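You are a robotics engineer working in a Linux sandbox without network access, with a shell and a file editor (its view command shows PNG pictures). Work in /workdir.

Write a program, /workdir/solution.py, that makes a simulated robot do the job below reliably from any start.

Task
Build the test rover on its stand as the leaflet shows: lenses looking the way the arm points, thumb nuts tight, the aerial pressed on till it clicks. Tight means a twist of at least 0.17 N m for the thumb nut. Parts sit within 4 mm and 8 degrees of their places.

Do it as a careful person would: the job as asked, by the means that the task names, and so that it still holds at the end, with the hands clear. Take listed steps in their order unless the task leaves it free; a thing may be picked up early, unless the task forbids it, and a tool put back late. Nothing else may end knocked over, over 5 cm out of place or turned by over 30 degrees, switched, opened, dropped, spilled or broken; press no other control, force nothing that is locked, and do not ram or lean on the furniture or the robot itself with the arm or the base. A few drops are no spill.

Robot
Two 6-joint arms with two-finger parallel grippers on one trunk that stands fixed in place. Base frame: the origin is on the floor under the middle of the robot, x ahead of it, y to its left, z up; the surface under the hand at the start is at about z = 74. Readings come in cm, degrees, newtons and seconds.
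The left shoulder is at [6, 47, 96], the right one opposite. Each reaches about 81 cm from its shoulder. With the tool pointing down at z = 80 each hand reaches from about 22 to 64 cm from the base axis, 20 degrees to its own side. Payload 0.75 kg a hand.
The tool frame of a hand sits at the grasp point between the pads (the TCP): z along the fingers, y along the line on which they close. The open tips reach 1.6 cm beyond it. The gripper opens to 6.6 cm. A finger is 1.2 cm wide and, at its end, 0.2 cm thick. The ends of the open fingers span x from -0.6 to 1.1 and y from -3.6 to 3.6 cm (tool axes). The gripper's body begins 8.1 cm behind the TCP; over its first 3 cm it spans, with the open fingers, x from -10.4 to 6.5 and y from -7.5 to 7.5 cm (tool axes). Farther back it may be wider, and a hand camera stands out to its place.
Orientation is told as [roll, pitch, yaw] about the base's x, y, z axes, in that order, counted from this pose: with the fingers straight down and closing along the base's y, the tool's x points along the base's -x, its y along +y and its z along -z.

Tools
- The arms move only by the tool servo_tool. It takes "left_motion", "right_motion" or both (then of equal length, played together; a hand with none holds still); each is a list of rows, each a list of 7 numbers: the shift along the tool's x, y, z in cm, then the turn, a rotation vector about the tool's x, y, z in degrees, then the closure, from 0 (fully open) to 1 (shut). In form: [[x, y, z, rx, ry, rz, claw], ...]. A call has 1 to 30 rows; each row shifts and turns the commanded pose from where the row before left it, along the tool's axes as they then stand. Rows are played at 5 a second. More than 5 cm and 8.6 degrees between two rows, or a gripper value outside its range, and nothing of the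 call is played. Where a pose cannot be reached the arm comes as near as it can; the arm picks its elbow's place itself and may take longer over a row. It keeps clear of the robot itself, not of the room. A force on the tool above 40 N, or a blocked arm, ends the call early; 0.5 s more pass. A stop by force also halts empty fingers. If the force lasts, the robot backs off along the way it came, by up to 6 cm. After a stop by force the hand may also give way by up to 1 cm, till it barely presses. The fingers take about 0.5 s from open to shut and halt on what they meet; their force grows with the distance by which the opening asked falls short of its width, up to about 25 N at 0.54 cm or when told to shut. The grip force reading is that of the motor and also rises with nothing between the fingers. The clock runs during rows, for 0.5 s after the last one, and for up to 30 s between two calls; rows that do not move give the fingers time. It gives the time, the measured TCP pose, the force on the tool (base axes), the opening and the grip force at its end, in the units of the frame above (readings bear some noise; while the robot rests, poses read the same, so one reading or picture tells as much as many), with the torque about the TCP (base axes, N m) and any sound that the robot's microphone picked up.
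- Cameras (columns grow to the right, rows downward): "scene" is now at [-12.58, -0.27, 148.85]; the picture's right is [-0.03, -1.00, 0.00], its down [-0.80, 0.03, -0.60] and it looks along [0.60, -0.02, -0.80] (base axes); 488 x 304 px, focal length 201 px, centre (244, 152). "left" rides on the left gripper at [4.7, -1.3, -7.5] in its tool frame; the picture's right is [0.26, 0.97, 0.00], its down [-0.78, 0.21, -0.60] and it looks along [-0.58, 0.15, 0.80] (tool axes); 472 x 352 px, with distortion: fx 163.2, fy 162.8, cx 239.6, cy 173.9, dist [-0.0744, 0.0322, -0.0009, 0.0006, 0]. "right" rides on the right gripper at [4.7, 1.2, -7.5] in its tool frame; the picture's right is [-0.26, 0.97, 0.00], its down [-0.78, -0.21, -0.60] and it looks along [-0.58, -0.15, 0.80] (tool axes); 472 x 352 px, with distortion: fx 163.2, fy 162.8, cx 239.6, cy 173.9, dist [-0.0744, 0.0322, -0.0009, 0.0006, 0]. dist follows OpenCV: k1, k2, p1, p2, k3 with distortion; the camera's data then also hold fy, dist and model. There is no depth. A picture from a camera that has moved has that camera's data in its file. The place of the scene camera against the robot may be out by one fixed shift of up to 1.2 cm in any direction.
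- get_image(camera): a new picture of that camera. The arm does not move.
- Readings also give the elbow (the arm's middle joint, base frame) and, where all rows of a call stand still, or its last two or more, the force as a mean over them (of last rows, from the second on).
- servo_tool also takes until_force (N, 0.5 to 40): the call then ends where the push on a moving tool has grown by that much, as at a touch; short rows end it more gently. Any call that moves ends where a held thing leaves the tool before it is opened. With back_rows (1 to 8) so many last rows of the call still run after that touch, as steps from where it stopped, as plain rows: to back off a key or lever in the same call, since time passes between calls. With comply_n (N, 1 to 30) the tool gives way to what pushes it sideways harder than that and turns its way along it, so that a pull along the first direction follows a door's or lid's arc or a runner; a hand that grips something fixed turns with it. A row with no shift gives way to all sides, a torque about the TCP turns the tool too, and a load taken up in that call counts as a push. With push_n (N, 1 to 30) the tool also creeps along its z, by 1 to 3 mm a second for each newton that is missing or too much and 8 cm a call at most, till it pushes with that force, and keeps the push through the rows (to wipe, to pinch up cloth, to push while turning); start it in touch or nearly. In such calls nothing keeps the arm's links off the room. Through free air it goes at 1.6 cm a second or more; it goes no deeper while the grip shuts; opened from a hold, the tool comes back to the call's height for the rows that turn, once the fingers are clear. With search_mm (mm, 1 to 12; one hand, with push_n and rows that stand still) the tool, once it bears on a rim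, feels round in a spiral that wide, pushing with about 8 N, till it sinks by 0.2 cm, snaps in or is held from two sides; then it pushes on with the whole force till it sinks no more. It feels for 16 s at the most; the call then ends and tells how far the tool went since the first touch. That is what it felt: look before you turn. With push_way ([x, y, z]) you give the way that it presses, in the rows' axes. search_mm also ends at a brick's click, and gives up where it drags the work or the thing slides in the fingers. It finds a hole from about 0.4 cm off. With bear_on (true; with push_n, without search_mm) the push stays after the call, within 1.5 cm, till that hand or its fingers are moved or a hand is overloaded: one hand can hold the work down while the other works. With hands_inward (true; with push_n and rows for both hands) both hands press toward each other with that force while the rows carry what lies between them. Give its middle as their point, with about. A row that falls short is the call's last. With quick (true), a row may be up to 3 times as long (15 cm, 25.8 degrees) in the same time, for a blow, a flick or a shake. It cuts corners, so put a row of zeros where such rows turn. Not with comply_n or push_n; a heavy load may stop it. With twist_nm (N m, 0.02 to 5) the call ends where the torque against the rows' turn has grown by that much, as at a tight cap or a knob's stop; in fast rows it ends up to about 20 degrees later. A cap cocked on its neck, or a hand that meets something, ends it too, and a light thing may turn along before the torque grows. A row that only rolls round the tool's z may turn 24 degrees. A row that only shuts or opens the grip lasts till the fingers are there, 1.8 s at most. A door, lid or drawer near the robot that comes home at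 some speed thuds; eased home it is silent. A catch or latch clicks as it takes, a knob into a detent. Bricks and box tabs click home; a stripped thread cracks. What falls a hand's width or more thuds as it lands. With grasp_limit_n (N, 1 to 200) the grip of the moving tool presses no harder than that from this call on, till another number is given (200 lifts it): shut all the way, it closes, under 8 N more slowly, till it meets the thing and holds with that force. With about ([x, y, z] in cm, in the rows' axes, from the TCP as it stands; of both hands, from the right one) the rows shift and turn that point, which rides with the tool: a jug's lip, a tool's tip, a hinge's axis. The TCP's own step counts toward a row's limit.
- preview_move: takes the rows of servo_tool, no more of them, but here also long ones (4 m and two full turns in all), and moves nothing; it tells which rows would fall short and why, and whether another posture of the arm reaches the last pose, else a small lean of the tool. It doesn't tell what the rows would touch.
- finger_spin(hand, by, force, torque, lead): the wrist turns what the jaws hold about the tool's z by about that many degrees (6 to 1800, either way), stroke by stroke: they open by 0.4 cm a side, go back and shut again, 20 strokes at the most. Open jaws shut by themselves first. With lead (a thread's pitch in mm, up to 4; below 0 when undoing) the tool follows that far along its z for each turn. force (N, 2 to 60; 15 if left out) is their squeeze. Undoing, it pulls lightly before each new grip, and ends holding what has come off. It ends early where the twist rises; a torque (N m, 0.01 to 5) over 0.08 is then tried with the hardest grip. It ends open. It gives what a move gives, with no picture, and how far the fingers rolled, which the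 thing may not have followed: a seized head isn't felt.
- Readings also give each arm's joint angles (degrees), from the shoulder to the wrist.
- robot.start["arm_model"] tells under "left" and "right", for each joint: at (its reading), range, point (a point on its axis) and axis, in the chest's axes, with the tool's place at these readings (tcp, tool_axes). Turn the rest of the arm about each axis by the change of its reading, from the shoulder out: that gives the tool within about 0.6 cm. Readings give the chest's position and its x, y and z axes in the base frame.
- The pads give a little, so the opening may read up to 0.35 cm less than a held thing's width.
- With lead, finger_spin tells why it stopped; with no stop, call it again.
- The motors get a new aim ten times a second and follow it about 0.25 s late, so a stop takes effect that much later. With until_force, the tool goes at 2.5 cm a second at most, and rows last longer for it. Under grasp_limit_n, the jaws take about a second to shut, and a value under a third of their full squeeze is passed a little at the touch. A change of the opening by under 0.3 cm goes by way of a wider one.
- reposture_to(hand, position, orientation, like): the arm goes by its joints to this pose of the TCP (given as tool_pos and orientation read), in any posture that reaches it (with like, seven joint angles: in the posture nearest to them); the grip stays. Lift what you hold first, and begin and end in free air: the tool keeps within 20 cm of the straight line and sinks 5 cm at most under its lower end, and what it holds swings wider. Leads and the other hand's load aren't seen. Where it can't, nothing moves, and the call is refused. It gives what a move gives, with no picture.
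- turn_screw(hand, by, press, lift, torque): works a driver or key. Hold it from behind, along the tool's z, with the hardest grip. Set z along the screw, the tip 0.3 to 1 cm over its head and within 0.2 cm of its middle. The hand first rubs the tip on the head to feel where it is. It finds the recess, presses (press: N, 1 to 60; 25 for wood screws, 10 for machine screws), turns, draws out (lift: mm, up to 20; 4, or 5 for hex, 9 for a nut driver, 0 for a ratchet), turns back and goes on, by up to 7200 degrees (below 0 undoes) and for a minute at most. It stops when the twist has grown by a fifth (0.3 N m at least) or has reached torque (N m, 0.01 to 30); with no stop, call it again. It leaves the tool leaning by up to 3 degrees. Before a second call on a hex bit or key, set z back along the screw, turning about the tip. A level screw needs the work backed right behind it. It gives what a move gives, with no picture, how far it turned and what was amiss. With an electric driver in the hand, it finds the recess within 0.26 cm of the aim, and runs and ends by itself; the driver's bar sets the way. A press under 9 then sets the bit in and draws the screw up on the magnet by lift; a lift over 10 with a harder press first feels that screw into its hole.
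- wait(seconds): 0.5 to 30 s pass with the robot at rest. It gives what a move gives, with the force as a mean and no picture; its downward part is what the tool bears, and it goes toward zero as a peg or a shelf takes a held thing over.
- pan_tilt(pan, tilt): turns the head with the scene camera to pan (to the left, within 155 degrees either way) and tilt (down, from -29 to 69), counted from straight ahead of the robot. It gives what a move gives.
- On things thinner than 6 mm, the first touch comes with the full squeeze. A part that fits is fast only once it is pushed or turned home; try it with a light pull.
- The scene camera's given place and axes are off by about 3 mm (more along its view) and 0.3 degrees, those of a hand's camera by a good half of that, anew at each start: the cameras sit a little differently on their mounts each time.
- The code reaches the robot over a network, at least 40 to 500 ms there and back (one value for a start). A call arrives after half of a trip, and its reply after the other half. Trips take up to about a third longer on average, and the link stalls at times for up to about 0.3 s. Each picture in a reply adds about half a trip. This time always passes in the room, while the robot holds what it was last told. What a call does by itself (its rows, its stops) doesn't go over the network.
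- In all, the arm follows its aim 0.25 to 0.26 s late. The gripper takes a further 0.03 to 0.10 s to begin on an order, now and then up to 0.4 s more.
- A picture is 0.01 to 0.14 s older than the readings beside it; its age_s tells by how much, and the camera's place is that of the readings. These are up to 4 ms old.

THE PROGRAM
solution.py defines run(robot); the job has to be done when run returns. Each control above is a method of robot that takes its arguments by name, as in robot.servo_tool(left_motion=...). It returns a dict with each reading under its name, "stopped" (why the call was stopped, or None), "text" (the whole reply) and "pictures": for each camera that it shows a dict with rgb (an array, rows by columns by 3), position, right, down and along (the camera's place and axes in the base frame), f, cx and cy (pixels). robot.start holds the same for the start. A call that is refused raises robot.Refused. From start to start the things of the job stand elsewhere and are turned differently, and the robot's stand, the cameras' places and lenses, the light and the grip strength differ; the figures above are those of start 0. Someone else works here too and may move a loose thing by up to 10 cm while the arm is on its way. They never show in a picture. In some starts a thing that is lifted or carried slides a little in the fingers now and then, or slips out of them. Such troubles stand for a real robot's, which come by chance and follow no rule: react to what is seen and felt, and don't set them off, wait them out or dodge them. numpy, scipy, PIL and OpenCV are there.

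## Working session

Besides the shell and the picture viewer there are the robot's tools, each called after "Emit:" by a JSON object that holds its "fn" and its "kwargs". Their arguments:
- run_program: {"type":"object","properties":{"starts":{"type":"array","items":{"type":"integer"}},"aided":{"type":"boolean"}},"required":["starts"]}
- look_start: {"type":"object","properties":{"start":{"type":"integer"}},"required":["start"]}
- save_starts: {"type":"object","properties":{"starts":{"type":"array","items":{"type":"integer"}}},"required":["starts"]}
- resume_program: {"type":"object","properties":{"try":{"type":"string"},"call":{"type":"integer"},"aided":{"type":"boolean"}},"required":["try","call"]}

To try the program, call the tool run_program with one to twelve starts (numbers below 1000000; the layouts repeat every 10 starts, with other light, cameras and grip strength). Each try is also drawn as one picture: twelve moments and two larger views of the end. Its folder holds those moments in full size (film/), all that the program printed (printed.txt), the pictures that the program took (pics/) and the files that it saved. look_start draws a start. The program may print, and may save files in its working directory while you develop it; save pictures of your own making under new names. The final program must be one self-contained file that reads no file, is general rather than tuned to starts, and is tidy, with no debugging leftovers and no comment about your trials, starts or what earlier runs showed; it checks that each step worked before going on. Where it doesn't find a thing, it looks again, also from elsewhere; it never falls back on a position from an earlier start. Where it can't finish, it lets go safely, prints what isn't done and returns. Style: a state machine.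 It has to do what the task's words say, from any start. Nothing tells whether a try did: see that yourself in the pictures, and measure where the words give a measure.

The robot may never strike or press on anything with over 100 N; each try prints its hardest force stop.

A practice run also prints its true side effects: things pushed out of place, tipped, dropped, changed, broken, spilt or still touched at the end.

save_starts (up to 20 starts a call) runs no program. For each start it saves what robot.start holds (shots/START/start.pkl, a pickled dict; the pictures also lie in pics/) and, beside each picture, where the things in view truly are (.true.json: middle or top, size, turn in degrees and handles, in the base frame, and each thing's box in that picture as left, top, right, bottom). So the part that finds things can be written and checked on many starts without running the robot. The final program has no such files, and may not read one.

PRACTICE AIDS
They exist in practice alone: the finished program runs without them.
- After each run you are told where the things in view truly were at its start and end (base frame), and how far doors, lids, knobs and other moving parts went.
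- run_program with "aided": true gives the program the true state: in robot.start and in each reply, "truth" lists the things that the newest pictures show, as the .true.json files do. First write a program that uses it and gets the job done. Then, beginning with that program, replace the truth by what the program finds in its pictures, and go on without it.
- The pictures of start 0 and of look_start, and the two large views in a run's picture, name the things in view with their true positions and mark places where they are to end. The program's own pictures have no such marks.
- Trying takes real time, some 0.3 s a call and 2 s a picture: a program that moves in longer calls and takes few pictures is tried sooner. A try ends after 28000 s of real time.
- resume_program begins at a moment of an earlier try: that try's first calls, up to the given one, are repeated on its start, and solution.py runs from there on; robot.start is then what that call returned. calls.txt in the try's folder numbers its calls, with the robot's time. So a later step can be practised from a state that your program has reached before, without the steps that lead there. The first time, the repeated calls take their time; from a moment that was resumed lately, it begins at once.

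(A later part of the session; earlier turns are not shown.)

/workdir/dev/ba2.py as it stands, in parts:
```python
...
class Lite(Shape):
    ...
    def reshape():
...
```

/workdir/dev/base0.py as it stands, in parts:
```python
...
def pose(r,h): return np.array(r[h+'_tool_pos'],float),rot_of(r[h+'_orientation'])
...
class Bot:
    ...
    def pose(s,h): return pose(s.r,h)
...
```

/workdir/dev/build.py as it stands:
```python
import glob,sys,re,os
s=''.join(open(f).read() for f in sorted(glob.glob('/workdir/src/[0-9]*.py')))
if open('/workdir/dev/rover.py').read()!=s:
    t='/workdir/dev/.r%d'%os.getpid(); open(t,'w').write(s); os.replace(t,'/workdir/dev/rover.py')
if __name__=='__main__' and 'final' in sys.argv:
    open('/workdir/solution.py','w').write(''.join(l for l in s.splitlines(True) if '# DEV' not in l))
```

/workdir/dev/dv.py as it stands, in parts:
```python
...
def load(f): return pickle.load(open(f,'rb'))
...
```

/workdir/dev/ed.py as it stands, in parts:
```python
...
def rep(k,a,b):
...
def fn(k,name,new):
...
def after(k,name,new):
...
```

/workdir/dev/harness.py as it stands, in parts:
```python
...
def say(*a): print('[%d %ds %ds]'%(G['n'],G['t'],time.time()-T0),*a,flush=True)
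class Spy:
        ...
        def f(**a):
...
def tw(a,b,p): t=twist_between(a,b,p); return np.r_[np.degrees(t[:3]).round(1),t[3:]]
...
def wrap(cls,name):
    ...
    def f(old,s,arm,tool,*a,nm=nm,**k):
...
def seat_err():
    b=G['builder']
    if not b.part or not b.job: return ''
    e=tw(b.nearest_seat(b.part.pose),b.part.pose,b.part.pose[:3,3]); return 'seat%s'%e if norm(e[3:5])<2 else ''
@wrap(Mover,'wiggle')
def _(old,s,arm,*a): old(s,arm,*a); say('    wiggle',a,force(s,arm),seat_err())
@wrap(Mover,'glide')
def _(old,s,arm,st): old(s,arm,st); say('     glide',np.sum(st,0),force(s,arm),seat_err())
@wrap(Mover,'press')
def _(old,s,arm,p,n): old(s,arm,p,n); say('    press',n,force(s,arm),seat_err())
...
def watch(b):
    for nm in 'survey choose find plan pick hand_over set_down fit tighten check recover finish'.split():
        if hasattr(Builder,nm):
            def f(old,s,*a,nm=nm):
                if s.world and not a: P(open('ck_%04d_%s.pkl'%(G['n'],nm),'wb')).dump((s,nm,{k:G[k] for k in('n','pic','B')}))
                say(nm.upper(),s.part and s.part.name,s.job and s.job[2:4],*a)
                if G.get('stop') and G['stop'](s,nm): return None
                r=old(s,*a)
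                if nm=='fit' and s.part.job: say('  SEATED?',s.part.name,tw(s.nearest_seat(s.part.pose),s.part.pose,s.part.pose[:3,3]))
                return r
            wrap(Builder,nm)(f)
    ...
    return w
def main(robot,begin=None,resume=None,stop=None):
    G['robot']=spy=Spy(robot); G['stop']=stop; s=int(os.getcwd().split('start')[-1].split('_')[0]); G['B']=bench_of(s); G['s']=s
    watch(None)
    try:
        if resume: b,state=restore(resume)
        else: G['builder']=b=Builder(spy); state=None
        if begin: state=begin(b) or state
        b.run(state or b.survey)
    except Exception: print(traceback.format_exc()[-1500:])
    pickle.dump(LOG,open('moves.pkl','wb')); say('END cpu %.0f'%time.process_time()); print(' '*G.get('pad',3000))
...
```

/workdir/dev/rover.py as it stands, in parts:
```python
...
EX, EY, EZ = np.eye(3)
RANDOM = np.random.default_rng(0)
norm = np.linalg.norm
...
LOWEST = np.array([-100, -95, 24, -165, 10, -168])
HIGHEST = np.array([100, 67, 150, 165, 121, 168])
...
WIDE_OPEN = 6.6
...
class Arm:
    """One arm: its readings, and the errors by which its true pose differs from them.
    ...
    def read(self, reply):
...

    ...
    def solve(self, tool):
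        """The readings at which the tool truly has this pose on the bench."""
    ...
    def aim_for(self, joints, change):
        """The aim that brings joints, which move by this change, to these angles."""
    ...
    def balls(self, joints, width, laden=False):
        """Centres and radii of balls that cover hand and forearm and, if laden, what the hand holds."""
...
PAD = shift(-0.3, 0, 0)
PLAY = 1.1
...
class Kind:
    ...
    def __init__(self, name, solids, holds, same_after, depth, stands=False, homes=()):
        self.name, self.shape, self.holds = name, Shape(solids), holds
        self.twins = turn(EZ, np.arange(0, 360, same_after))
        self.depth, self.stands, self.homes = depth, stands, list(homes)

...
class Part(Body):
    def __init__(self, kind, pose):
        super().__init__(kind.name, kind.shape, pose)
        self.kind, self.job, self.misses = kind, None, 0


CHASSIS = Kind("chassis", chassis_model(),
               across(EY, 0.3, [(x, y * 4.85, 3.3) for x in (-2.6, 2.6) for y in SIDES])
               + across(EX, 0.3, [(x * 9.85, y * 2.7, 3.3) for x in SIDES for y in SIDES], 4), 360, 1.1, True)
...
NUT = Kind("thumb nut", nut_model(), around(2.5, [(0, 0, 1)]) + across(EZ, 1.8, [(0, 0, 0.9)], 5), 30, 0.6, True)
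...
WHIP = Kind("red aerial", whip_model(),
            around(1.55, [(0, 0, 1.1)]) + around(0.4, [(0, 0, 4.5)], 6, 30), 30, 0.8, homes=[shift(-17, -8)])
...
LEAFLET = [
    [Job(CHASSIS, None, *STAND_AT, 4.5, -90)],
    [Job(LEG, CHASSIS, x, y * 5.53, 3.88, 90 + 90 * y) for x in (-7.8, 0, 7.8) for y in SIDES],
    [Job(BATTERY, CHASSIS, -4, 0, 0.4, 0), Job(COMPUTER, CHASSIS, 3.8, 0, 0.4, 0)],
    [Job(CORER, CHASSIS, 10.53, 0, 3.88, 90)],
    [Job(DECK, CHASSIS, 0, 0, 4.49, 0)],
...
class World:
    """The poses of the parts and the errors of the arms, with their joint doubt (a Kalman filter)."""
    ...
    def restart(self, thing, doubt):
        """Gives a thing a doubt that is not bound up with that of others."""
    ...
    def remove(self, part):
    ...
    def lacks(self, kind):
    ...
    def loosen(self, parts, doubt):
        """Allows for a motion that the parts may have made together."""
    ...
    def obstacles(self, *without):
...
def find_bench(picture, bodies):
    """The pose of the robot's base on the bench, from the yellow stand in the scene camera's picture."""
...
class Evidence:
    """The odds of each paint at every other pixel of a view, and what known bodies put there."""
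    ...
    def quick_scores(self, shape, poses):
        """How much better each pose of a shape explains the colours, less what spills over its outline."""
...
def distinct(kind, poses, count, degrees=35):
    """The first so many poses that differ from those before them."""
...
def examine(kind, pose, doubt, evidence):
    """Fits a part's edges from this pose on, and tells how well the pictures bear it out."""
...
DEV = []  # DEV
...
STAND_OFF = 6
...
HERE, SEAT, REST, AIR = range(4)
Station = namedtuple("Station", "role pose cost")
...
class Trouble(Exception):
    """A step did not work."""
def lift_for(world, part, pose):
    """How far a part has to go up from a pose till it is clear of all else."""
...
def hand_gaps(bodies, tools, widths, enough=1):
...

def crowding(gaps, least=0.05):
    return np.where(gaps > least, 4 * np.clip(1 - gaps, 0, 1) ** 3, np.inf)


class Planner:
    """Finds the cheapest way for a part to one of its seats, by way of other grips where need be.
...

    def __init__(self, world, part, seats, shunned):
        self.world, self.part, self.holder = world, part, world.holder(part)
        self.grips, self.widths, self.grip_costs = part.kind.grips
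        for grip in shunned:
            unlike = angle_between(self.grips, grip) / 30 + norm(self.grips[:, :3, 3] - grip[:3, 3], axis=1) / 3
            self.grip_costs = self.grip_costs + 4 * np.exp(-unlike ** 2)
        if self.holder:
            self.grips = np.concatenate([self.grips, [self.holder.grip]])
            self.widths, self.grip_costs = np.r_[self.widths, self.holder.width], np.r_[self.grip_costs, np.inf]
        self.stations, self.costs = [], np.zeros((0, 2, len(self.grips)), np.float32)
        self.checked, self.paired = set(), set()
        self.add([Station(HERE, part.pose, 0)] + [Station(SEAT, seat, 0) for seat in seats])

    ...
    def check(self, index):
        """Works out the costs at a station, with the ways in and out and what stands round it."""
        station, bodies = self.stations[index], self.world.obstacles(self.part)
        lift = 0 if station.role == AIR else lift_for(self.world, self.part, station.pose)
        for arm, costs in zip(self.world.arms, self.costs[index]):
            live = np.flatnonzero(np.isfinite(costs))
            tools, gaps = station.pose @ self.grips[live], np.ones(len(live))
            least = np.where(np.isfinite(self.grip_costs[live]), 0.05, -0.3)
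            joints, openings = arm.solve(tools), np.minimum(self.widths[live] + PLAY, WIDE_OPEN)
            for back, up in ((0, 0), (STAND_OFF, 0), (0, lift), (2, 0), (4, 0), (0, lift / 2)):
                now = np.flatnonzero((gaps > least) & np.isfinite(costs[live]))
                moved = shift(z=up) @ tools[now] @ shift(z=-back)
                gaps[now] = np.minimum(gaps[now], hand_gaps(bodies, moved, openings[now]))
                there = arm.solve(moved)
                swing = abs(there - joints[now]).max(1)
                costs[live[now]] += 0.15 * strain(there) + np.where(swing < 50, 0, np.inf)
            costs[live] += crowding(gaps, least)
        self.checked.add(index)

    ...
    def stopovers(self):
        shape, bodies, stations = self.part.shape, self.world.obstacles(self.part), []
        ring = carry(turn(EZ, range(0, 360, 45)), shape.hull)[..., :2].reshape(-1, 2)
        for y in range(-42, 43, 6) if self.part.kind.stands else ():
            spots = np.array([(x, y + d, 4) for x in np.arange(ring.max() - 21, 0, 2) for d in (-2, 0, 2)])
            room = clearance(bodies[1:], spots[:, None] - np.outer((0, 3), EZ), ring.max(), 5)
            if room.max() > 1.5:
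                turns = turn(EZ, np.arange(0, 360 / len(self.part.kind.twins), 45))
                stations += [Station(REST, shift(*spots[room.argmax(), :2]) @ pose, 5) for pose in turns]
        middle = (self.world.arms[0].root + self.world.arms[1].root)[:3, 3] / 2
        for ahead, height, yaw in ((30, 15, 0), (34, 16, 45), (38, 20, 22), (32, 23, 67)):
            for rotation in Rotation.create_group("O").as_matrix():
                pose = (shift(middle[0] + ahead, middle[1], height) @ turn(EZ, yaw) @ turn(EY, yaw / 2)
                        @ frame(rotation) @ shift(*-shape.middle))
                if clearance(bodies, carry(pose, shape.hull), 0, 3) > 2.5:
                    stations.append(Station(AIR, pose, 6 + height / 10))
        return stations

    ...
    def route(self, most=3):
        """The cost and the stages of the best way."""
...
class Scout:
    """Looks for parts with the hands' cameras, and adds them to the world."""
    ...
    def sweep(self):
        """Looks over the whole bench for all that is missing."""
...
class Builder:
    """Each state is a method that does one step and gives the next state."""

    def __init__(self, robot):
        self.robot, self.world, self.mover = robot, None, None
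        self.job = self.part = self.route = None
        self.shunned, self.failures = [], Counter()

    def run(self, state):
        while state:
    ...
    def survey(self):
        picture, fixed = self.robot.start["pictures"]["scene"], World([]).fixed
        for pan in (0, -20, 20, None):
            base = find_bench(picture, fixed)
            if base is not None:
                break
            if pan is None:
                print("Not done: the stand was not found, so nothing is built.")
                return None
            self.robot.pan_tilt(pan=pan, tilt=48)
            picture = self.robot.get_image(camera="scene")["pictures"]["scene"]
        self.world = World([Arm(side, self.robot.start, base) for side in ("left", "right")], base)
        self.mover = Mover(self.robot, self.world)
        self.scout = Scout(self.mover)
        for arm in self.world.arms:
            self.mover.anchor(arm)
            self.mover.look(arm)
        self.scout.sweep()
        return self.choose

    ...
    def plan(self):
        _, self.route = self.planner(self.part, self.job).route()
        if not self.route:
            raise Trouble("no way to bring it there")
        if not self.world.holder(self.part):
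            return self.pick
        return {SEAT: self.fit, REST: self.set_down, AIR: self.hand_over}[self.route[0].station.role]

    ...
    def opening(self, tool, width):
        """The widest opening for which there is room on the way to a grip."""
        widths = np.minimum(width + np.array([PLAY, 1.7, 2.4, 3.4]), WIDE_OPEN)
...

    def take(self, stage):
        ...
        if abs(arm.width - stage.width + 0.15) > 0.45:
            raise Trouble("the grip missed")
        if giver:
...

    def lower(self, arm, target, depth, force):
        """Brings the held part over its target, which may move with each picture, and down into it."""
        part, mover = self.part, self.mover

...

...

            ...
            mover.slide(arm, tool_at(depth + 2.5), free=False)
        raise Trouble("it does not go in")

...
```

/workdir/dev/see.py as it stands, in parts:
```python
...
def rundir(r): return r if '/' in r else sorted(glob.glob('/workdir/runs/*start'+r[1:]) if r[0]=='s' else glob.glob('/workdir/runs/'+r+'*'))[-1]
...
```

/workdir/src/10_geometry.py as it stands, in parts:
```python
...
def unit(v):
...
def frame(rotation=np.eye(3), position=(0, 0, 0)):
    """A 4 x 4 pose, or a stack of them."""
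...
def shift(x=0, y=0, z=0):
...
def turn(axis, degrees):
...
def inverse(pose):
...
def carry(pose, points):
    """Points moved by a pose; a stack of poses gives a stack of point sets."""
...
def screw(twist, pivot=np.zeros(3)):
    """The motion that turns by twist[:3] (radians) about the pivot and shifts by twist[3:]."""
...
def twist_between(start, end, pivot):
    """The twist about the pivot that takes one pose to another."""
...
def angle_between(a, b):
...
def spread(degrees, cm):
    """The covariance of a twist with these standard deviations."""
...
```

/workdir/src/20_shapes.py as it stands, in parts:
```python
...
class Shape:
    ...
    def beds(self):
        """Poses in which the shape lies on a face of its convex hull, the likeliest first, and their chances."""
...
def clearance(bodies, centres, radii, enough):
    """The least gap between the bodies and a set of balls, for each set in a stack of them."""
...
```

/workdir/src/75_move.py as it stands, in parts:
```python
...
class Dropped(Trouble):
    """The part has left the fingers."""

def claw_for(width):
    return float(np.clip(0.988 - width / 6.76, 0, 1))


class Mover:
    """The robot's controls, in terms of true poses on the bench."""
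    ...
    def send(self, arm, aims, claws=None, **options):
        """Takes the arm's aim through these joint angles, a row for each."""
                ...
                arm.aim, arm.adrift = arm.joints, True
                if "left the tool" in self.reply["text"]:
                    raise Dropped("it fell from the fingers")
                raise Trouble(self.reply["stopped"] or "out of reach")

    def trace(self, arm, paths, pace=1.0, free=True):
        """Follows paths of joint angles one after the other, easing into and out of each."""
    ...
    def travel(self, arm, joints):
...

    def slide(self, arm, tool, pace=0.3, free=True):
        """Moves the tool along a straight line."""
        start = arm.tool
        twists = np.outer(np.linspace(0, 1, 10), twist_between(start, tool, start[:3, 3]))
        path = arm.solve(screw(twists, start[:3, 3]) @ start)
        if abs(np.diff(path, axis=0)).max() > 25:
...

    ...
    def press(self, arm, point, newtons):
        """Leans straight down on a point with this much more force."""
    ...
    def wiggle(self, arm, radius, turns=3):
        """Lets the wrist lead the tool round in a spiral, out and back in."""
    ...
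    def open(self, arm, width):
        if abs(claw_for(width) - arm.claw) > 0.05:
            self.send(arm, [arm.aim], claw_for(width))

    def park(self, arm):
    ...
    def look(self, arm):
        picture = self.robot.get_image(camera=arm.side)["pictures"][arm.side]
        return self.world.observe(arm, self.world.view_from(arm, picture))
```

```bash
cd /workdir/dev; cat > mv.py <<'EOF'
from see import *
L=load(rundir(sys.argv[1])+'/moves.pkl')
for m in L:
    if int(sys.argv[2])<=m['n']<=int(sys.argv[3]): print(m['n'],m['by'][:6],len(m['aims']),'q',m['q'].round().astype(int),'daim',(m['aims'][-1]-m['a0']).round(1),'swing',(m['aims'][-1]-m['aims'][0]).round(1),'lag',(m['aims'][-1]-m['q']).round(2))
EOF
./py mv.py 021_start0 17 23 | sed -E 's/ +/ /g; s/\[ /[/g; s/ \]/]/g'; ./lg 021s7 1 80 150 | grep -v "look\|travel\|route\|PLAN\|CHOOSE" | sed -E 's/M\[[^]]*\]//' | awk '$1>16'
```

```text
17 trace 3 q [30 26 100 -32 29 -132] daim [-0.7 3.1 -2.3 0.5 -1.3 -0.1] swing [-0.3 2.4 -0.9 0.3 -0.8 -0.1] lag [-0.35 -0.7 -1.62 0.6 0.04 -0.21]
19 glide 5 q [30 27 100 -33 29 -132] daim [0.1 0.5 0.6 -1.2 -0.9 1.5] swing [-1.1 3.3 -0.7 -1.7 -2.8 1.3] lag [-0.38 -0.68 -1.12 -0.44 -0.7 0.91]
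20 glide 5 q [30 27 100 -32 29 -132] daim [-0.3 0.3 -0.3 0.3 -0.1 -0.5] swing [-1.1 3.3 -0.7 -1.7 -2.7 1.3] lag [-0.33 -0.73 -1.16 -0.6 -0.79 1.02]
21 glide 5 q [30 27 100 -32 29 -133] daim [0.1 0. -0.2 0.2 0.2 -0.2] swing [-1.1 3.3 -0.7 -1.7 -2.7 1.2] lag [-0.26 -0.81 -0.97 -0.74 -0.84 1.21]
22 glide 5 q [30 27 100 -32 29 -133] daim [0.1 -0.1 0.2 -0.1 -0.1 0.2] swing [-1.1 3.3 -0.7 -1.7 -2.7 1.2] lag [-0.17 -0.71 -0.77 -0.91 -0.72 1.49]
23 glide 3 q [30 28 100 -34 27 -130] daim [0. 1.5 0.5 -2.2 -1.7 2.5] swing [0. 1. 0.3 -1.5 -1.1 1.7] lag [-0.16 -0.41 -0.26 -0.86 -0.57 1.44]
18 slide r err [-.4 .1 -.4 .03 -.08 -.23] F[-3 0 -1]  seat[-.4 .1 -.4 .05 -.05 1.86]
20 glide [.12 -.03 -.29] F[-10 -1 -1]  seat[-.4 .8 -.5 -.21 -.1 1.33]
21 glide [.25 .12 .17] F[-10 -2 -2]  seat[-.4 .8 -.6 .07 -.01 1.4]
21 settle r err [-.4 .8 -.6 .03 -.03 -.1] F[-10 -2 -2]  seat[-.4 .8 -.6 .07 -.01 1.4]
22 glide [0. 0. -1.] F[-6 -3 0]  seat[-.3 .5 -.4 .16 -.05 .61]
23 glide [0. 0. -.81] F[-6 -2 1]  seat[-.1 .4 -.3 .15 0. -.01]
24 press 2 F[-2 -1 4]  seat[.1 .2 -.1 .2 .01 -.06]
28 slide r err [.8 .5 -.1 -.14 .11 .14] F[8 3 -3]  seat[0. .4 .1 .08 .1 -0.]
29 SEATED? chassis [.1 0. .1 .05 .1 .05]
29 PICK battery (-4, 0)
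33 slide r err [-0. -.4 -.3 .22 -.08 -.01] F[0 -1 2]  
35 slide r err [-.1 .3 .6 -.14 -.05 -.05] F[0 -2 3]  
35 settle r err [-.1 .3 .6 -.14 -.05 -.05] F[0 -2 3]  
37 slide r err [-.2 .3 .2 -.05 -.08 -.01] F[0 1 -5]  
38 FIT battery (-4, 0)
41 slide r err [.1 -.2 -.2 .08 .04 .18] F[0 1 2]  seat[.1 -.2 -.2 .08 .04 1.89]
43 glide [-.06 -.17 -.84] F[-9 -5 9]  seat[.2 -1. -.3 -.01 0. 1.79]
44 glide [-.04 -.01 -.69] F[-7 -4 11]  seat[.7 -1.3 -.2 .03 .23 1.47]
45 glide [-.09 -.26 -.37] F[-8 -4 10]  seat[.6 -1.2 -.1 -.05 -.26 1.]
46 glide [.01 .23 .09] F[-8 -5 7]  seat[.1 -1.2 .1 -.06 -.36 .84]
46 settle r err [.1 -1.2 .1 -.02 -.36 -.26] F[-8 -5 7]  seat[.1 -1.2 .1 -.06 -.36 .84]
47 glide [0. 0. -.84] F[-2 -2 14]  seat[.6 -1.5 -0. .1 -.19 .73]
48 wiggle (0.3,) F[-1 -2 10]  seat[.9 -1.6 .2 .17 -.02 .37]
49 glide [0. 0. -.57] F[0 0 17]  seat[.9 -1.8 .2 .2 0. .36]
50 press 2 F[-4 -3 17]  seat[1.1 -1.9 .2 .21 0. .34]
51 wiggle (0.4,) F[0 -1 18]  seat[1.3 -1.3 0. .26 .06 .29]
55 slide r err [-.1 .4 .2 -.05 -.02 -.4] F[7 3 -3]  seat[1.7 .2 -.7 .08 .14 .1]
56 SEATED? battery [1.1 -.4 -.1 .04 .11 -.02]
56 PICK computer (3.8, 0)
60 slide r err [-.1 0. -.1 -.13 -0. -.01] F[0 0 2]  
62 slide r err [0. .1 0. -.01 -.06 -.01] F[1 0 1]  
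62 settle r err [0. .1 0. -.01 -.06 -.01] F[1 0 1]  
64 slide r err [.2 -.5 .2 .23 .08 .07] F[0 0 -4]  
65 FIT computer (3.8, 0)
68 slide r err [0. .3 -0. -.03 .04 -.19] F[0 1 0]  seat[0. .3 -0. -.04 .04 1.51]
70 glide [.02 -.18 -.37] F[-7 -2 0]  seat[-.2 .4 .1 -.4 -.18 .86]
71 glide [.42 .18 .24] F[-8 -3 1]  seat[-.3 .4 -0. .02 -.09 1.03]
72 glide [-.01 .1 .07] F[-8 -2 1]  seat[-.3 .4 .1 .08 .07 1.12]
73 glide [-.06 -.05 -.02] F[-8 -3 0]  seat[-.3 .4 .1 -.06 -.03 1.15]
73 settle r err [-.3 .4 .1 -.08 -.04 .05] F[-8 -3 0]  seat[-.3 .4 .1 -.06 -.03 1.15]
74 glide [0. 0. -1.15] F[-5 -2 2]  seat[-.2 .3 .2 .14 -.08 .2]
75 glide [0. 0. -.4] F[-8 -3 6]  seat[-.2 .1 .3 .18 -.07 .12]
76 press 2 F[-5 -2 9]  seat[-.2 .1 .4 .2 -.07 .11]
80 slide r err [-.2 -.2 -.3 .15 -.01 -.07] F[0 1 -3]  seat[-.5 -.3 .6 .1 .02 .12]
```

```bash
cd /workdir/dev; ./lg 021s7 29 56 150 | grep "look\|route"; ./py see.py 021_start7 14 15 16 S=1.1 n=3 top=330
```

```text
29 look 9 right .83 cam .2 .09 .92/437 moved [.1 -.4 0. -.05 -.01 .05] est-true [.02 .04 .08] yaw -90/-90 tilt 0/0
29 route 2.5 (0.1s) [('right', 3.6, 'SEAT', 'tilt 15')]
32 look 10 right none cam .0 .00
34 look 11 right none cam .0 .00
38 look 12 right none cam .0 .00
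38 route .7 (0.0s) [('right', 3.54, 'SEAT', 'tilt 15')]
40 look 13 right .74 cam .2 .04 .48/85 moved [-1.6 1.1 -.3 .16 -.19 .69] est-true [.2 -.01 .53] yaw 90/90 tilt 3/29
42 look 14 right .72 cam .1 .03 .52/93 moved [-.4 -.7 .3 -.01 -.01 .06] est-true [.14 -.03 .56] yaw 90/91 tilt 1/31
52 look 15 right .82 cam .0 .06 .87/90 moved [.4 1.6 -.9 -.05 -.02 -.17] est-true [.14 .07 .11] yaw 89/90 tilt 2/0
56 look 16 right .84 cam .1 .07 .97/117 moved [-.6 -.6 .7 -.08 .02 -.12] est-true [.06 .09 -0.] yaw 90/90 tilt 1/0
56 route 3.3 (0.1s) [('right', 4.2, 'SEAT', 'tilt 15')]
```

View /workdir/tmp/a.png

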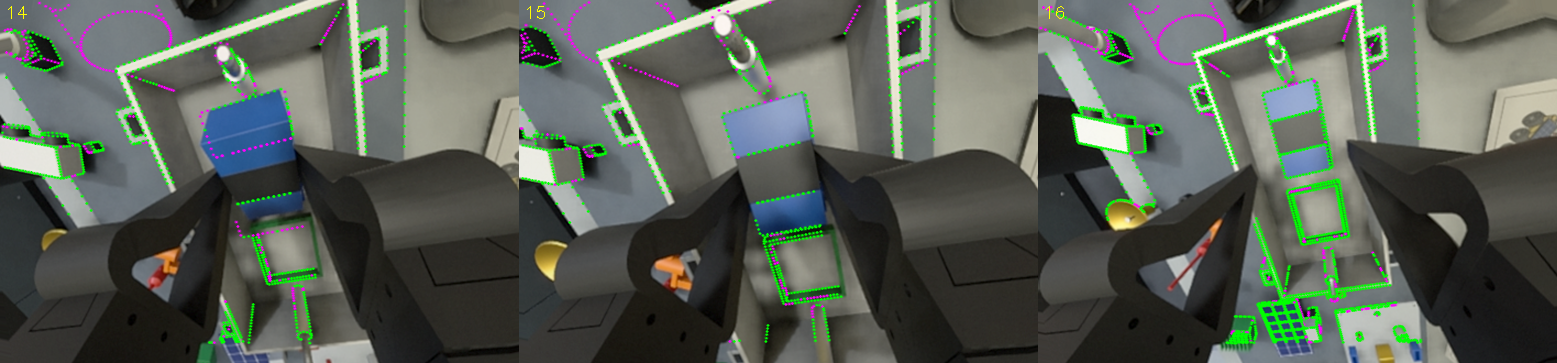

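```bash
cd /workdir/dev; cat > ../src/80_build.py <<'EOF'


# ---------------------------------------------------------------- the state machine

IN_HAND = spread((2, 3, 3), (0.15, 0.08, 0.15))
NUDGED = spread((0.3, 0.3, 0.7), (0.1, 0.1, 0.02))
FINE = np.array([0.09, 0.09, 0.35])
MOST_TROUBLES = 7


class Builder:
    """Each state is a method that does one step and gives the next state."""

    def __init__(self, robot):
        self.robot, self.world, self.mover, self.scout = robot, None, None, None
        self.job = self.part = self.route = None
        self.shunned, self.troubles, self.aside = [], Counter(), False

    def run(self, state):
        while state:
            try:
                state = state()
            except (Trouble, self.robot.Refused) as trouble:
                DEV_TROUBLE(trouble)  # DEV
                self.troubles[self.job] += 1
                state = self.recover if self.troubles[self.job] < MOST_TROUBLES + 4 else self.report

    # ---- bookkeeping

    @property
    def fitted(self):
        return sorted((part for part in self.world.parts if part.job), key=lambda part: part.kind is not CHASSIS)

    @property
    def loose(self):
        return [part for part in self.world.parts if not part.job]

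    def seat(self, job):
        """The pose that a job's part is to have."""
        if job is None:
            return np.eye(4)
        under = next((other for step in LEAFLET for other in step if other.kind is job.onto), None)
        base = next((part.pose for part in self.fitted if part.job == under), self.seat(under))
        return base @ shift(job.x, job.y, job.z) @ turn(EZ, job.yaw)

    def nearest_seat(self, job, pose):
        seats = self.seat(job) @ job.kind.twins
        if job.kind.round:
            local = inverse(seats[0]) @ pose
            return seats[0] @ turn(EZ, np.degrees(np.arctan2(local[1, 0], local[0, 0])))
        return seats[angle_between(seats, pose).argmin()]

    def sits(self, part):
        seat = self.nearest_seat(part.job, part.pose)
        return norm((part.pose - seat)[:3, 3]) < 0.3 and angle_between(part.pose, seat) < 6.5

    def open_steps(self):
        done = [part.job for part in self.fitted]
        return list(filter(None, ([job for job in step if job not in done] for step in LEAFLET)))

    def ghost(self, job):
        return Part(job.kind, self.seat(job))

    def planner(self, part, job):
        return Planner(self.world, part, self.seat(job) @ job.kind.twins, self.shunned)

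    def in_the_way(self, part):
        """Whether a loose part would hinder the steps before its own, or be shut in by them."""
        earlier = itertools.takewhile(lambda step: all(job.kind is not part.kind for job in step), self.open_steps())
        ghosts = [self.ghost(job) for step in earlier for job in step]
        gap = clearance(ghosts, carry(part.pose, part.shape.edges), 0, 6)
        return gap < 0.6 or gap < 6 and Planner(self.world, part, [], [], ghosts).pick_cost() > 12

    # ---- states

    def survey(self):
        picture, fixed = self.robot.start["pictures"]["scene"], World([]).fixed
        for pan in (0, -20, 20, None):
            base = find_bench(picture, fixed)
            if base is not None:
                break
            if pan is None:
                print("Not done: the stand was not found, so nothing is built.")
                return None
            self.robot.pan_tilt(pan=pan, tilt=48)
            picture = self.robot.get_image(camera="scene")["pictures"]["scene"]
        self.world = World([Arm(side, self.robot.start, base) for side in ("left", "right")], base)
        self.mover = Mover(self.robot, self.world)
        self.scout = Scout(self.mover)
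        for arm in self.world.arms:
            self.mover.look(arm)
        self.scout.sweep()
        return self.choose

    def choose(self):
        """Takes the easiest job of the first open step, after clearing away what would hinder it."""
        self.shunned, self.part = [], None
        jobs = [job for step in self.open_steps()[:1] for job in step if self.troubles[job] < MOST_TROUBLES]
        if not jobs:
            return self.finish
        self.job = jobs[0]
        self.scout.follow_up()
        for part in self.loose:
            if part.moves < 3 and self.in_the_way(part):
                self.part, self.aside = part, True
                part.moves += 1
                return self.inspect
        options = [(part, job) for job in jobs for part in self.loose if part.kind is job.kind]
        if not options:
            return self.search
        blocks = {(part, job) for job in jobs for part in self.loose
                  if clearance([self.ghost(job)], carry(part.pose, part.shape.edges), 0, 2) < 1.5}

        def cost(option):
            part, job = option
            hindered = any(other is not part and place == job for other, place in blocks)
            hinders = any(other is part for other, _ in blocks)
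            return (min(self.planner(part, job).route(0)[0], 30) + 80 * hindered - 35 * hinders
                    + 5 * self.troubles[job] + 12 * part.moves)

        self.aside, (self.part, self.job) = False, min(options, key=cost)
        self.part.moves += 1
        return self.plan if self.part.at_home and self.part.moves == 1 else self.inspect

    def search(self):
        self.scout.sweep()
        self.troubles[self.job] += 2
        return self.choose

    def inspect(self):
        self.world.remove(self.part)
        moves, self.part = self.part.moves, self.scout.inspect(self.part)
        if not self.part:
            raise Trouble("the part is not where it was")
        self.part.moves = moves
        return self.plan

    def plan(self):
        if self.aside:
            ghosts = [self.ghost(job) for step in self.open_steps() for job in step]
            _, self.route = Planner(self.world, self.part, resting_poses(self.world, self.part, ghosts), self.shunned).route()
        else:
            _, self.route = self.planner(self.part, self.job).route()
        if not self.route:
            raise Trouble("no way to bring it there")
        if not self.world.holder(self.part):
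            return self.pick
        role = self.route[0].station.role
        return self.hand_over if role == AIR else self.set_down if role == REST or self.aside else self.fit

    def pick(self):
        arm = self.route[0].arm
        self.mover.park(self.world.other(arm))
        self.take(self.route[0])
        self.mover.slide(arm, shift(z=lift_for(self.world, self.part, self.part.pose)) @ arm.tool)
        self.watch(arm)
        return self.plan

    def hand_over(self):
        (giver, _, _, station), stage = self.route[:2]
        self.mover.park(stage.arm)
        self.mover.travel(giver, giver.solve(station.pose @ giver.grip))
        self.watch(giver)
        self.take(stage)
        self.mover.open(giver, giver.width + PLAY + 0.3)
        self.mover.slide(giver, giver.tool @ shift(z=-STAND_OFF))
        self.mover.park(giver)
        self.watch(stage.arm)
        return self.plan

    def set_down(self):
        arm, _, _, station = self.route[0]
        self.lower(arm, lambda: station.pose, 0, 0)
        self.release(arm)
        return self.choose if self.aside else self.plan

    def fit(self):
        arm, _, _, station = self.route[0]
        self.lower(arm, lambda: self.nearest_seat(self.job, station.pose), self.part.kind.depth, 2)
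        self.part.job = self.job
        return {NUT: self.tighten, WHIP: self.click}.get(self.part.kind, self.check)

    def tighten(self):
        return None

    def click(self):
        arm = self.world.holder(self.part)
        for _ in range(6):
            self.mover.press(arm, self.part.centre, 4)
        return self.check

    def check(self):
        if self.release(self.world.holder(self.part)) < 0.55 or not self.sits(self.part):
            self.world.remove(self.part)
            self.part = self.scout.inspect(self.part)
            if not self.part:
                raise Trouble("the part is gone")
            self.part.job, self.part.moves = self.job, 1
            if not self.sits(self.part):
                self.part.job = None
                raise Trouble("it does not sit")
        return self.choose

    def recover(self):
        """Gets the hands clear, and goes on with what they still hold."""
        holder = self.world.holder(self.part)
        if holder and holder.width < self.part.kind.thinnest - 0.25:
            holder.part, holder, self.part.misses = None, None, 2
        for arm in sorted(self.world.arms, key=lambda arm: arm is holder):
            self.mover.withdraw(arm)
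        if holder:
            self.part.job = None
            self.watch(holder)
        return self.plan if holder and self.troubles[self.job] < MOST_TROUBLES else self.finish if holder else self.choose

    def finish(self):
        for arm in self.world.arms:
            self.mover.park(arm)
        return self.report

    def report(self):
        for name, count in Counter(job.kind.name for step in self.open_steps() for job in step).items():
            print(f"Not done: {count} x {name}")

    # ---- handling

    def opening(self, tool, width):
        """The widest opening for which there is room on the way to a grip."""
        widths = np.minimum(width + np.array([PLAY, 1.7, 2.4, 3.4]), WIDE_OPEN)
        tools = tool @ frame(position=np.outer((0, -1.5, -3, -STAND_OFF), EZ))
        gaps = hand_gaps(self.world.obstacles(), tools[:, None], widths, 0.8).min(0)
        return widths[gaps > gaps.max() - 0.05][-1]

    def look(self, arm):
        """Takes a picture. Gives how well it bears out the part's pose, and its view."""
        contour = self.mover.look(arm)
        if contour is None:
            return 0, None
        backing, count = contour.backing(self.part)
        return (backing * count + 0.6 * 8) / (count + 8), contour.view

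    def watch(self, arm):
        """Looks at what the hand holds, which may have slid or swung in the fingers."""
        before = arm.grip
        self.world.loosen([self.part], IN_HAND / 4)
        backing, view = self.look(arm)
        if view and backing < 0.72 and self.scout.find_in_hand(arm, view):
            self.world.restart(self.part, IN_HAND)
            self.look(arm)
        if angle_between(before, arm.grip) > 12:
            raise Trouble("it has turned in the fingers")

    def take(self, stage):
        arm, part, mover = stage.arm, self.part, self.mover
        giver = self.world.holder(part)
        mover.open(arm, stage.width + 1.5 if giver else self.opening(part.pose @ stage.grip, stage.width))
        mover.travel(arm, arm.solve(part.pose @ stage.grip @ shift(z=-STAND_OFF)))
        for back in (2.8, 0):
            self.world.loosen([part], NUDGED)
            if self.look(arm)[0] < 0.5:
                raise Trouble("the part is not where it was")
            tool = part.pose @ stage.grip @ shift(z=-back)
            mover.slide(arm, tool, 0.25, free=back > 0)
        mover.settle(arm, tool, tool[:3, 3], -2.8 * tool[:3, 2], 0.25, 2)
        mover.send(arm, [arm.aim] * 5, np.r_[np.linspace(arm.claw, claw_for(stage.width - 0.4), 4)[1:], 1, 1])
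        if abs(arm.width - stage.width + 0.15) > 0.45:
            raise Trouble("the grip missed")
        if giver:
            giver.part = None
        off = twist_between(np.eye(4), inverse(part.pose @ stage.grip) @ arm.tool, np.zeros(3))
        arm.part, arm.grip = part, stage.grip @ screw(off * (0, 1, 0, 1, 0, 1))
        self.world.restart(part, IN_HAND)

    def lower(self, arm, target, depth, force):
        """Brings the held part over its target, which may move with each picture, and down into it."""
        part, mover = self.part, self.mover

        def tool_at(height):
            return shift(z=height) @ target() @ arm.grip

        def height():
            return (part.pose - target())[2, 3]

        mover.park(self.world.other(arm))
        mover.travel(arm, arm.solve(tool_at(max(lift_for(self.world, part, target()), depth + 3))))
        for _ in range(3):
            self.watch(arm)
            mover.slide(arm, tool_at(depth + 1.5))
            self.watch(arm)
            mover.slide(arm, tool_at(depth + 0.45), 0.15)
            mover.settle(arm, tool_at(depth + 0.45), target()[:3, 3], 1.5 * EZ, FINE, 3 if depth else 0)
            mover.slide(arm, tool_at(depth - 0.6), 0.12, free=False)
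            if depth and height() > depth - 0.3:
                mover.wiggle(arm, 0.3)
            if not depth or height() < depth - 0.25:
                mover.slide(arm, tool_at(-0.2), 0.15, free=False)
                mover.press(arm, target()[:3, 3], force)
                if height() > 0.2:
                    mover.wiggle(arm, 0.4)
                self.world.loosen(self.fitted, NUDGED)
                self.watch(arm)
                if height() < 0.25:
                    return
            mover.slide(arm, tool_at(depth + 3), free=False)
            self.world.loosen(self.fitted, NUDGED)
        self.shunned.append(arm.grip)
        raise Trouble("it does not go in")

    def release(self, arm):
        """Lets go and draws back. Gives how well a picture bears out that the part has stayed."""
        part, mover = self.part, self.mover
        arm.part = None
        self.world.restart(part, spread(2, 0.15))
        self.world.loosen(self.fitted, NUDGED)
        mover.send(arm, [arm.aim_for(arm.joints, 0)])
        mover.open(arm, self.opening(arm.tool, arm.width + 0.2))
        mover.slide(arm, arm.tool @ shift(z=-STAND_OFF))
        return self.look(arm)[0]


def run(robot):
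    builder = Builder(robot)
    builder.run(builder.survey)
DEV_TROUBLE = print  # DEV
EOF
cat > /tmp/e.py <<'EOF'
from ed import *
fn(75,'Mover.glide','')
fn(75,'Mover.slide','''
    def slide(self, arm, tool, pace=0.3, free=True):
        """Moves the tool along a straight line."""
        self.trace(arm, [straight(arm, arm.tool, tool)], pace, free)
''')
after(75,'claw_for','''
def straight(arm, start, end):
    """Joint angles along the straight way between two poses of the tool."""
    twists = np.outer(np.linspace(0, 1, 10), twist_between(start, end, start[:3, 3]))
    path = arm.solve(screw(twists, start[:3, 3]) @ start)
    if abs(np.diff(path, axis=0)).max() > 25:
        raise Trouble("out of reach")
    return np.clip(path, LOWEST - 5, HIGHEST + 2)
''')
fn(75,'Mover.settle','''
    def settle(self, arm, tool, point, back, within, tries):
        """Backs off and comes again till a point that rides with the tool is near enough to its place.

        Friction swallows small corrections, but it stops the joints alike if they come the same way.
        """
        for _ in range(tries):
            if norm(twist_between(tool, arm.tool, point)[3:] / within) < 1:
                return
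            behind = shift(*back) @ tool
            self.trace(arm, [straight(arm, arm.tool, behind), straight(arm, behind, tool)], 0.2)
        if norm(twist_between(tool, arm.tool, point)[3:]) > 0.7:
            raise Trouble("something is in the way")
''')
after(75,'Mover.park','''
    def withdraw(self, arm):
        """Takes a hand that is among things the way that clears them best."""
        if not arm.part and arm.claw == 1:
            self.open(arm, arm.width + PLAY)
        other, bodies = self.world.other(arm), self.world.obstacles(arm.part)
        others, sizes = other.balls(other.joints, other.width)

        def gaps(joints):
            centres, radii = arm.balls(joints, arm.width, True)
            apart = [(cdist(each, others) - sizes - radii[:, None]).min() for each in centres]
            return np.minimum(clearance(bodies, centres, radii, 3), apart)

        if gaps(arm.joints[None])[0] < 1.5:
            back = -arm.tool[:3, 2]
            ways = unit([EZ, back, EZ + back] if arm.part else [back, EZ + back, EZ])
            paths = [np.clip(arm.solve(frame(position=np.outer(range(6), way)) @ arm.tool), LOWEST - 5, HIGHEST + 2)
                     for way in ways]
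            merits = [gaps(path).mean() - 0.2 * n - abs(path - arm.joints).max() / 100 for n, path in enumerate(paths)]
            self.trace(arm, [paths[np.argmax(merits)]], 0.3)
''')
fn(75,'Dropped','')
rep(75,"""                if "left the tool" in self.reply["text"]:
                    raise Dropped("it fell from the fingers")
""","""                if arm.part and "left the tool" in self.reply["text"]:
                    arm.part.misses, arm.part = 2, None
""")
rep(75,"        if abs(claw_for(width) - arm.claw) > 0.05:","        if abs(claw_for(width) - arm.claw) > 0.05:")
rep(55,"self.kind, self.job, self.misses = kind, None, 0","""self.kind, self.job, self.misses, self.moves = kind, None, 0, 0

    @property
    def at_home(self):
        return any(norm((home - self.pose)[:3, 3]) < 0.5 and self.pose[2, 2] > 0.99 for home in self.kind.homes)""")
rep(55,"        self.twins = turn(EZ, np.arange(0, 360, same_after))\n","        self.twins, self.round = turn(EZ, np.arange(0, 360, same_after)), same_after < 90\n        self.thinnest = min(hold.width for hold in holds)\n")
rep(70,"""    def __init__(self, world, part, seats, shunned):
        self.world, self.part, self.holder = world, part, world.holder(part)
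""","""    def __init__(self, world, part, seats, shunned, ghosts=()):
        self.world, self.part, self.holder = world, part, world.holder(part)
        self.bodies = world.obstacles(part) + list(ghosts)
""")
rep(70,"station, bodies = self.stations[index], self.world.obstacles(self.part)","station, bodies = self.stations[index], self.bodies")
rep(70,"""        shape, bodies, stations = self.part.shape, self.world.obstacles(self.part), []
        ring = carry(turn(EZ, range(0, 360, 45)), shape.hull)[..., :2].reshape(-1, 2)
        for y in range(-42, 43, 6) if self.part.kind.stands else ():
            spots = np.array([(x, y + d, 4) for x in np.arange(ring.max() - 21, 0, 2) for d in (-2, 0, 2)])
            room = clearance(bodies[1:], spots[:, None] - np.outer((0, 3), EZ), ring.max(), 5)
            if room.max() > 1.5:
                turns = turn(EZ, np.arange(0, 360 / len(self.part.kind.twins), 45))
                stations += [Station(REST, shift(*spots[room.argmax(), :2]) @ pose, 5) for pose in turns]
""","""        shape, bodies = self.part.shape, self.bodies
        stations = [Station(REST, pose, 5) for pose in resting_poses(self.world, self.part) if self.part.kind.stands]
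""")
after(70,'crowding','''
def resting_poses(world, part, ghosts=()):
    """Poses in which a part can be left on a free stretch of the mat."""
    shape, poses, (beds, chances) = part.shape, [], part.shape.beds
    bed = np.eye(4) if part.kind.stands else beds[(beds[:, 2, :3] @ part.pose[2, :3] + 2 * chances).argmax()]
    bed = shift(*-carry(bed, shape.middle)[:2]) @ bed
    radius = norm(carry(bed, shape.hull)[:, :2], axis=1).max()
    for y in range(-42, 43, 6):
        spots = np.array([(x, y + d, 4) for x in np.arange(radius - 21, 0, 2) for d in (-2, 0, 2)])
        room = clearance(world.obstacles(part)[1:] + list(ghosts), spots[:, None] - np.outer((0, 3), EZ), radius, 6)
        if room.max() > (3.5 if ghosts else 1.5):
            poses += list(shift(*spots[room.argmax(), :2]) @ turn(EZ, np.arange(0, 360 / len(part.kind.twins), 45)) @ bed)
    return poses
''')
after(70,'Planner.cheapest','''
    def pick_cost(self):
        self.check(0)
        return (self.costs[0] + self.grip_costs).min()
''')
after(78,'Scout.sweep','''
    def follow_up(self):
        """Looks closely where a part was half seen, and where one that was known is no longer seen."""
        for part in [part for part in self.world.parts if part.misses > 1 and not part.job]:
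            self.world.remove(part)
            self.hints.append(part)
        while self.hints:
            hint = self.hints.pop()
            part = self.world.lacks(hint.kind) and self.inspect(hint)
            if part:
                part.moves = hint.moves
''')
after(78,'Scout.inspect','''
    def find_in_hand(self, arm, view):
        """Tries other ways in which the part may lie between the fingers. Tells whether one fits better."""
        part, evidence = arm.part, [Evidence(view, self.world.obstacles(arm.part))]
        pads = arm.tool @ inverse(PAD) @ shift(z=0.6)
        slips = RANDOM.normal(0, (0.03, 0.5, 0.06, 0.4, 0.02, 0.5), (3000, 6)) * RANDOM.uniform(0.2, 1.5, (3000, 1))
        poses = pads @ screw(slips) @ inverse(pads) @ part.pose
        poses = distinct(part.kind, poses[np.argsort(-evidence[0].quick_scores(part.shape, poses))], 4, 8)
        kept, *others = (examine(part.kind, pose, spread(3, 0.15), evidence) for pose in (part.pose, *poses))
        best = max(others, key=lambda sighting: sighting.score)
        if best.backing < max(kept.backing + 0.1, 0.6) or best.score < kept.score:
            return False
        part.pose, arm.grip = best.pose, inverse(best.pose) @ arm.tool
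        return True
''')
s=open(path('harness')).read()
a=s.index("@wrap(Mover,'glide')"); b=s.index("@wrap(Mover,'press')"); s=s[:a]+s[b:]
s=s.replace("b.nearest_seat(b.part.pose)","b.nearest_seat(b.job,b.part.pose)").replace("if nm=='fit' and s.part.job","if nm=='check' and s.part.job").replace("s.nearest_seat(s.part.pose)","s.nearest_seat(s.job,s.part.pose)")
s=s.replace("'survey choose find plan pick hand_over set_down fit tighten check recover finish'","'survey choose search inspect plan pick hand_over set_down fit tighten click check recover finish'")
s=s.replace("def main(","""def tr(t):
    say('TROUBLE',t,'in',[f.name for f in traceback.extract_tb(t.__traceback__) if 'rover' in f.filename][1:])
    G['tr']=G.get('tr',0)+1
    if G['tr']>G.get('most',99): raise SystemError
rover.DEV_TROUBLE=tr
@wrap(Scout,'find_in_hand')
def _(old,s,arm,v):
    g=arm.grip; r=old(s,arm,v); say('    in_hand',r,tw(np.eye(4),inverse(g)@arm.grip,np.zeros(3)),np.array([d[0] for d in DEV[-5:]])); return r
def main(""")
open(path('harness'),'w').write(s)
EOF
./py /tmp/e.py; ./py build.py; head -12 ../src/75_move.py; cat > ../solution.py <<'EOF'
import sys; sys.path.insert(0,'/workdir/dev')
from harness import *
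def test(b):
    G['most']=5; b.survey()
    b.world.lacks=lambda k,f=b.world.lacks:1
    skip=(1,2,3) if G['s']==0 else (1,5)
    old=Builder.open_steps; Builder.open_steps=lambda s:[st for st in old(s) if not any(st[0] in LEAFLET[i] for i in skip)]
    del b.world.lacks
    return b.choose
def run(robot): main(robot,test)
EOF
cat > sm <<'EOF'
#!/bin/bash
# sm run : short summary of a run
cd /workdir/dev; ./lg $1 ${2:-0} ${3:-99999} 150 | grep -E "TROUBLE|TEXT|SEATED|END|SEARCH|in_hand True|${4:-XXX}" | grep -v "stops so far"
d=$(ls -d /workdir/runs/${1%%s*}*start${1##*s} | tail -1); grep -v "^\[" $d/printed.txt | grep -v "^ *$" | tail -${5:-7} | cut -c1-160
EOF
chmod +x sm
```

```text
# ---------------------------------------------------------------- moving


def claw_for(width):
    return float(np.clip(0.988 - width / 6.76, 0, 1))


def straight(arm, start, end):
    """Joint angles along the straight way between two poses of the tool."""
    twists = np.outer(np.linspace(0, 1, 10), twist_between(start, end, start[:3, 3]))
```

Emit:
{"fn": "run_program", "kwargs": {"starts": [0,7], "aided": true}}

```text
start 0: the program ran to its end; ended at 325 s after 176 calls; force stops 0; side effects: rover nut1 is still touched; picture: runs/022_start0/film.png
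truly, at the start (base frame, cm): rover chassis middle [41.9, 15.0, 78.1], turned -90.0 degrees; wheel leg middle [66.8, 22.6, 79.9], turned -7.0 degrees; wheel leg middle [56.8, 15.7, 80.4], turned -90.0 degrees; wheel leg middle [50.5, 5.3, 78.9], turned -174.0 degrees; wheel leg middle [53.5, 33.0, 78.8], turned -22.0 degrees; wheel leg middle [63.2, 15.7, 80.4], turned 90.0 degrees; wheel leg middle [63.2, 7.7, 80.4], turned 90.0 degrees; rover battery middle [44.5, -26.9, 76.5], turned -56.0 degrees; rover computer middle [38.3, -52.0, 76.5], turned 82.0 degrees; rover deck middle [60.5, -50.3, 76.3], turned -90.0 degrees; solar wing middle [47.3, -40.8, 76.7], turned -90.0 degrees; solar wing middle [47.3, -55.3, 76.7], turned -90.0 degrees; camera mast middle [39.0, -0.3, 80.8], turned -90.0 degrees; camera head middle [34.1, -10.0, 76.7], turned 167.0 degrees; dish aerial middle [32.3, -20.4, 76.3], turned -112.0 degrees; coring arm middle [35.8, -32.2, 75.9], turned 116.0 degrees
truly, at the end (base frame, cm): rover chassis middle [55.5, -17.5, 82.6], turned -89.0 degrees; wheel leg middle [66.8, 22.6, 79.9], turned -7.0 degrees; wheel leg middle [56.8, 15.7, 80.4], turned -90.0 degrees; wheel leg middle [49.3, 3.6, 77.4], turned 15.0 degrees; wheel leg middle [53.5, 33.0, 78.8], turned -22.0 degrees; wheel leg middle [63.2, 15.7, 80.4], turned 90.0 degrees; wheel leg middle [63.2, 7.7, 80.4], turned 90.0 degrees; rover battery middle [44.5, -26.9, 76.5], turned -56.0 degrees; rover computer middle [38.3, -52.0, 76.5], turned 82.0 degrees; rover deck middle [55.6, -16.8, 85.3], turned -89.0 degrees; solar wing middle [47.3, -40.8, 76.7], turned -90.0 degrees; solar wing middle [47.3, -55.3, 76.7], turned -90.0 degrees; camera mast middle [39.0, -0.3, 80.8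], turned -90.0 degrees; camera head middle [34.1, -10.0, 76.7], turned 167.0 degrees; dish aerial middle [32.3, -20.4, 76.3], turned -112.0 degrees; coring arm middle [35.8, -32.2, 75.9], turned 121.0 degrees

start 7: the program ran to its end; ended at 436 s after 272 calls; force stops 0; side effects: none; picture: runs/022_start7/film.png
truly, at the start (base frame, cm): rover chassis middle [39.5, 19.6, 78.1], turned -129.0 degrees; wheel leg middle [56.8, 23.7, 80.4], turned -90.0 degrees; wheel leg middle [56.8, 15.7, 80.4], turned -90.0 degrees; wheel leg middle [47.6, -0.3, 79.8], turned 13.0 degrees; wheel leg middle [63.2, 23.7, 80.4], turned 90.0 degrees; wheel leg middle [63.2, 15.7, 80.4], turned 90.0 degrees; wheel leg middle [63.2, 7.7, 80.4], turned 90.0 degrees; rover battery middle [34.0, -64.1, 76.2], turned 79.0 degrees; rover computer middle [37.4, -41.1, 76.5], turned -13.0 degrees; rover deck middle [60.5, -50.3, 76.3], turned -90.0 degrees; solar wing middle [47.3, -40.8, 76.7], turned -90.0 degrees; solar wing middle [45.3, -59.5, 76.1], turned 68.0 degrees; camera mast middle [39.0, -0.3, 80.8], turned -90.0 degrees; camera head middle [35.8, -7.6, 76.7], turned 64.0 degrees; dish aerial middle [33.3, -17.3, 76.3], turned 40.0 degrees; coring arm middle [42.6, -20.7, 75.9], turned 95.0 degrees
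truly, at the end (base frame, cm): rover chassis middle [55.5, -17.4, 82.6], turned -90.0 degrees; wheel leg middle [56.8, 23.7, 80.4], turned -90.0 degrees; wheel leg middle [56.8, 15.7, 80.4], turned -90.0 degrees; wheel leg middle [55.9, 1.6, 77.4], turned -165.0 degrees; wheel leg middle [63.2, 23.7, 80.4], turned 90.0 degrees; wheel leg middle [63.2, 15.7, 80.4], turned 90.0 degrees; wheel leg middle [63.2, 7.7, 80.4], turned 90.0 degrees; rover battery middle [55.6, -12.7, 81.4], turned 90.0 degrees; rover computer middle [55.5, -20.5, 81.4], turned -90.0 degrees; rover deck middle [60.5, -50.3, 76.3], turned -90.0 degrees; solar wing middle [47.3, -40.8, 76.7], turned -90.0 degrees; solar wing middle [45.3, -59.5, 76.1], turned 68.0 degrees; camera mast middle [39.0, -0.3, 80.8], turned -90.0 degrees; camera head middle [35.8, -7.6, 76.7], turned 64.0 degrees; dish aerial middle [33.3, -17.3, 76.3], turned 40.0 degrees; coring arm middle [42.6, -20.7, 75.9], turned 99.0 degrees
```

```bash
cd /workdir/dev; ./sm 022s0 0 999 "PICK|FIT|SET_|HAND_|admit thumb"; echo; ./sm 022s7 0 999 "admit cor|admit thumb"
```

```text
27 admit thumb nut [12.1 2. .5] .94 up -1.00
27 admit thumb nut [7.7 -11.6 .9] .86 up 1.00
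40 PICK chassis (-.44, -.48)
50 TROUBLE the grip missed in ['pick', 'take']
57 PICK chassis (-.44, -.48)
66 TROUBLE something is in the way in ['pick', 'take', 'settle']
72 PICK chassis (-.44, -.48)
81 TROUBLE the grip missed in ['pick', 'take']
88 PICK chassis (-.44, -.48)
98 FIT chassis (-.44, -.48)
112 SEATED? chassis [.1 .1 .9 .01 -.03 .02]
121 PICK deck (0, 0)
131 FIT deck (0, 0)
147 SEATED? deck [-.5 .1 .2 .08 .02 .06]
154 admit thumb nut [7.7 -11.7 .9] .77 est-true [.08 -.11 0.] yaw 69/176 tilt 1/0
154 PICK thumb nut (8.6, 0)
163 FIT thumb nut (8.6, 0)
176 END cpu 58

27 admit coring arm [-13.4 -4.3 .9] .93 est-true [.01 .08 .01] yaw -3/95 tilt 90/90
27 admit thumb nut [1.5 47.8 -.1] .90 up 1.00
27 admit thumb nut [10.6 -14.5 .9] .83 up 1.00
59 SEATED? chassis [.1 .1 -0. -.04 .06 -.01]
93 TROUBLE it does not sit in ['check']
132 SEATED? computer [-.6 .2 0. 0. -0. .17]
218 TROUBLE it does not go in in ['fit', 'lower']
245 TROUBLE it does not go in in ['fit', 'lower']
272 TROUBLE the part is gone in ['check']
272 END cpu 62
                                                            ~^^^^^^^^^^^^^^
  File "/workdir/dev/harness.py", line 86, in f
    r=old(s,*a)
  File "/workdir/dev/rover.py", line 2027, in recover
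    if holder and holder.width < self.part.kind.thinnest - 0.25:
                                 ^^^^^^^^^^^^^^
AttributeError: 'NoneType' object has no attribute 'kind'
```

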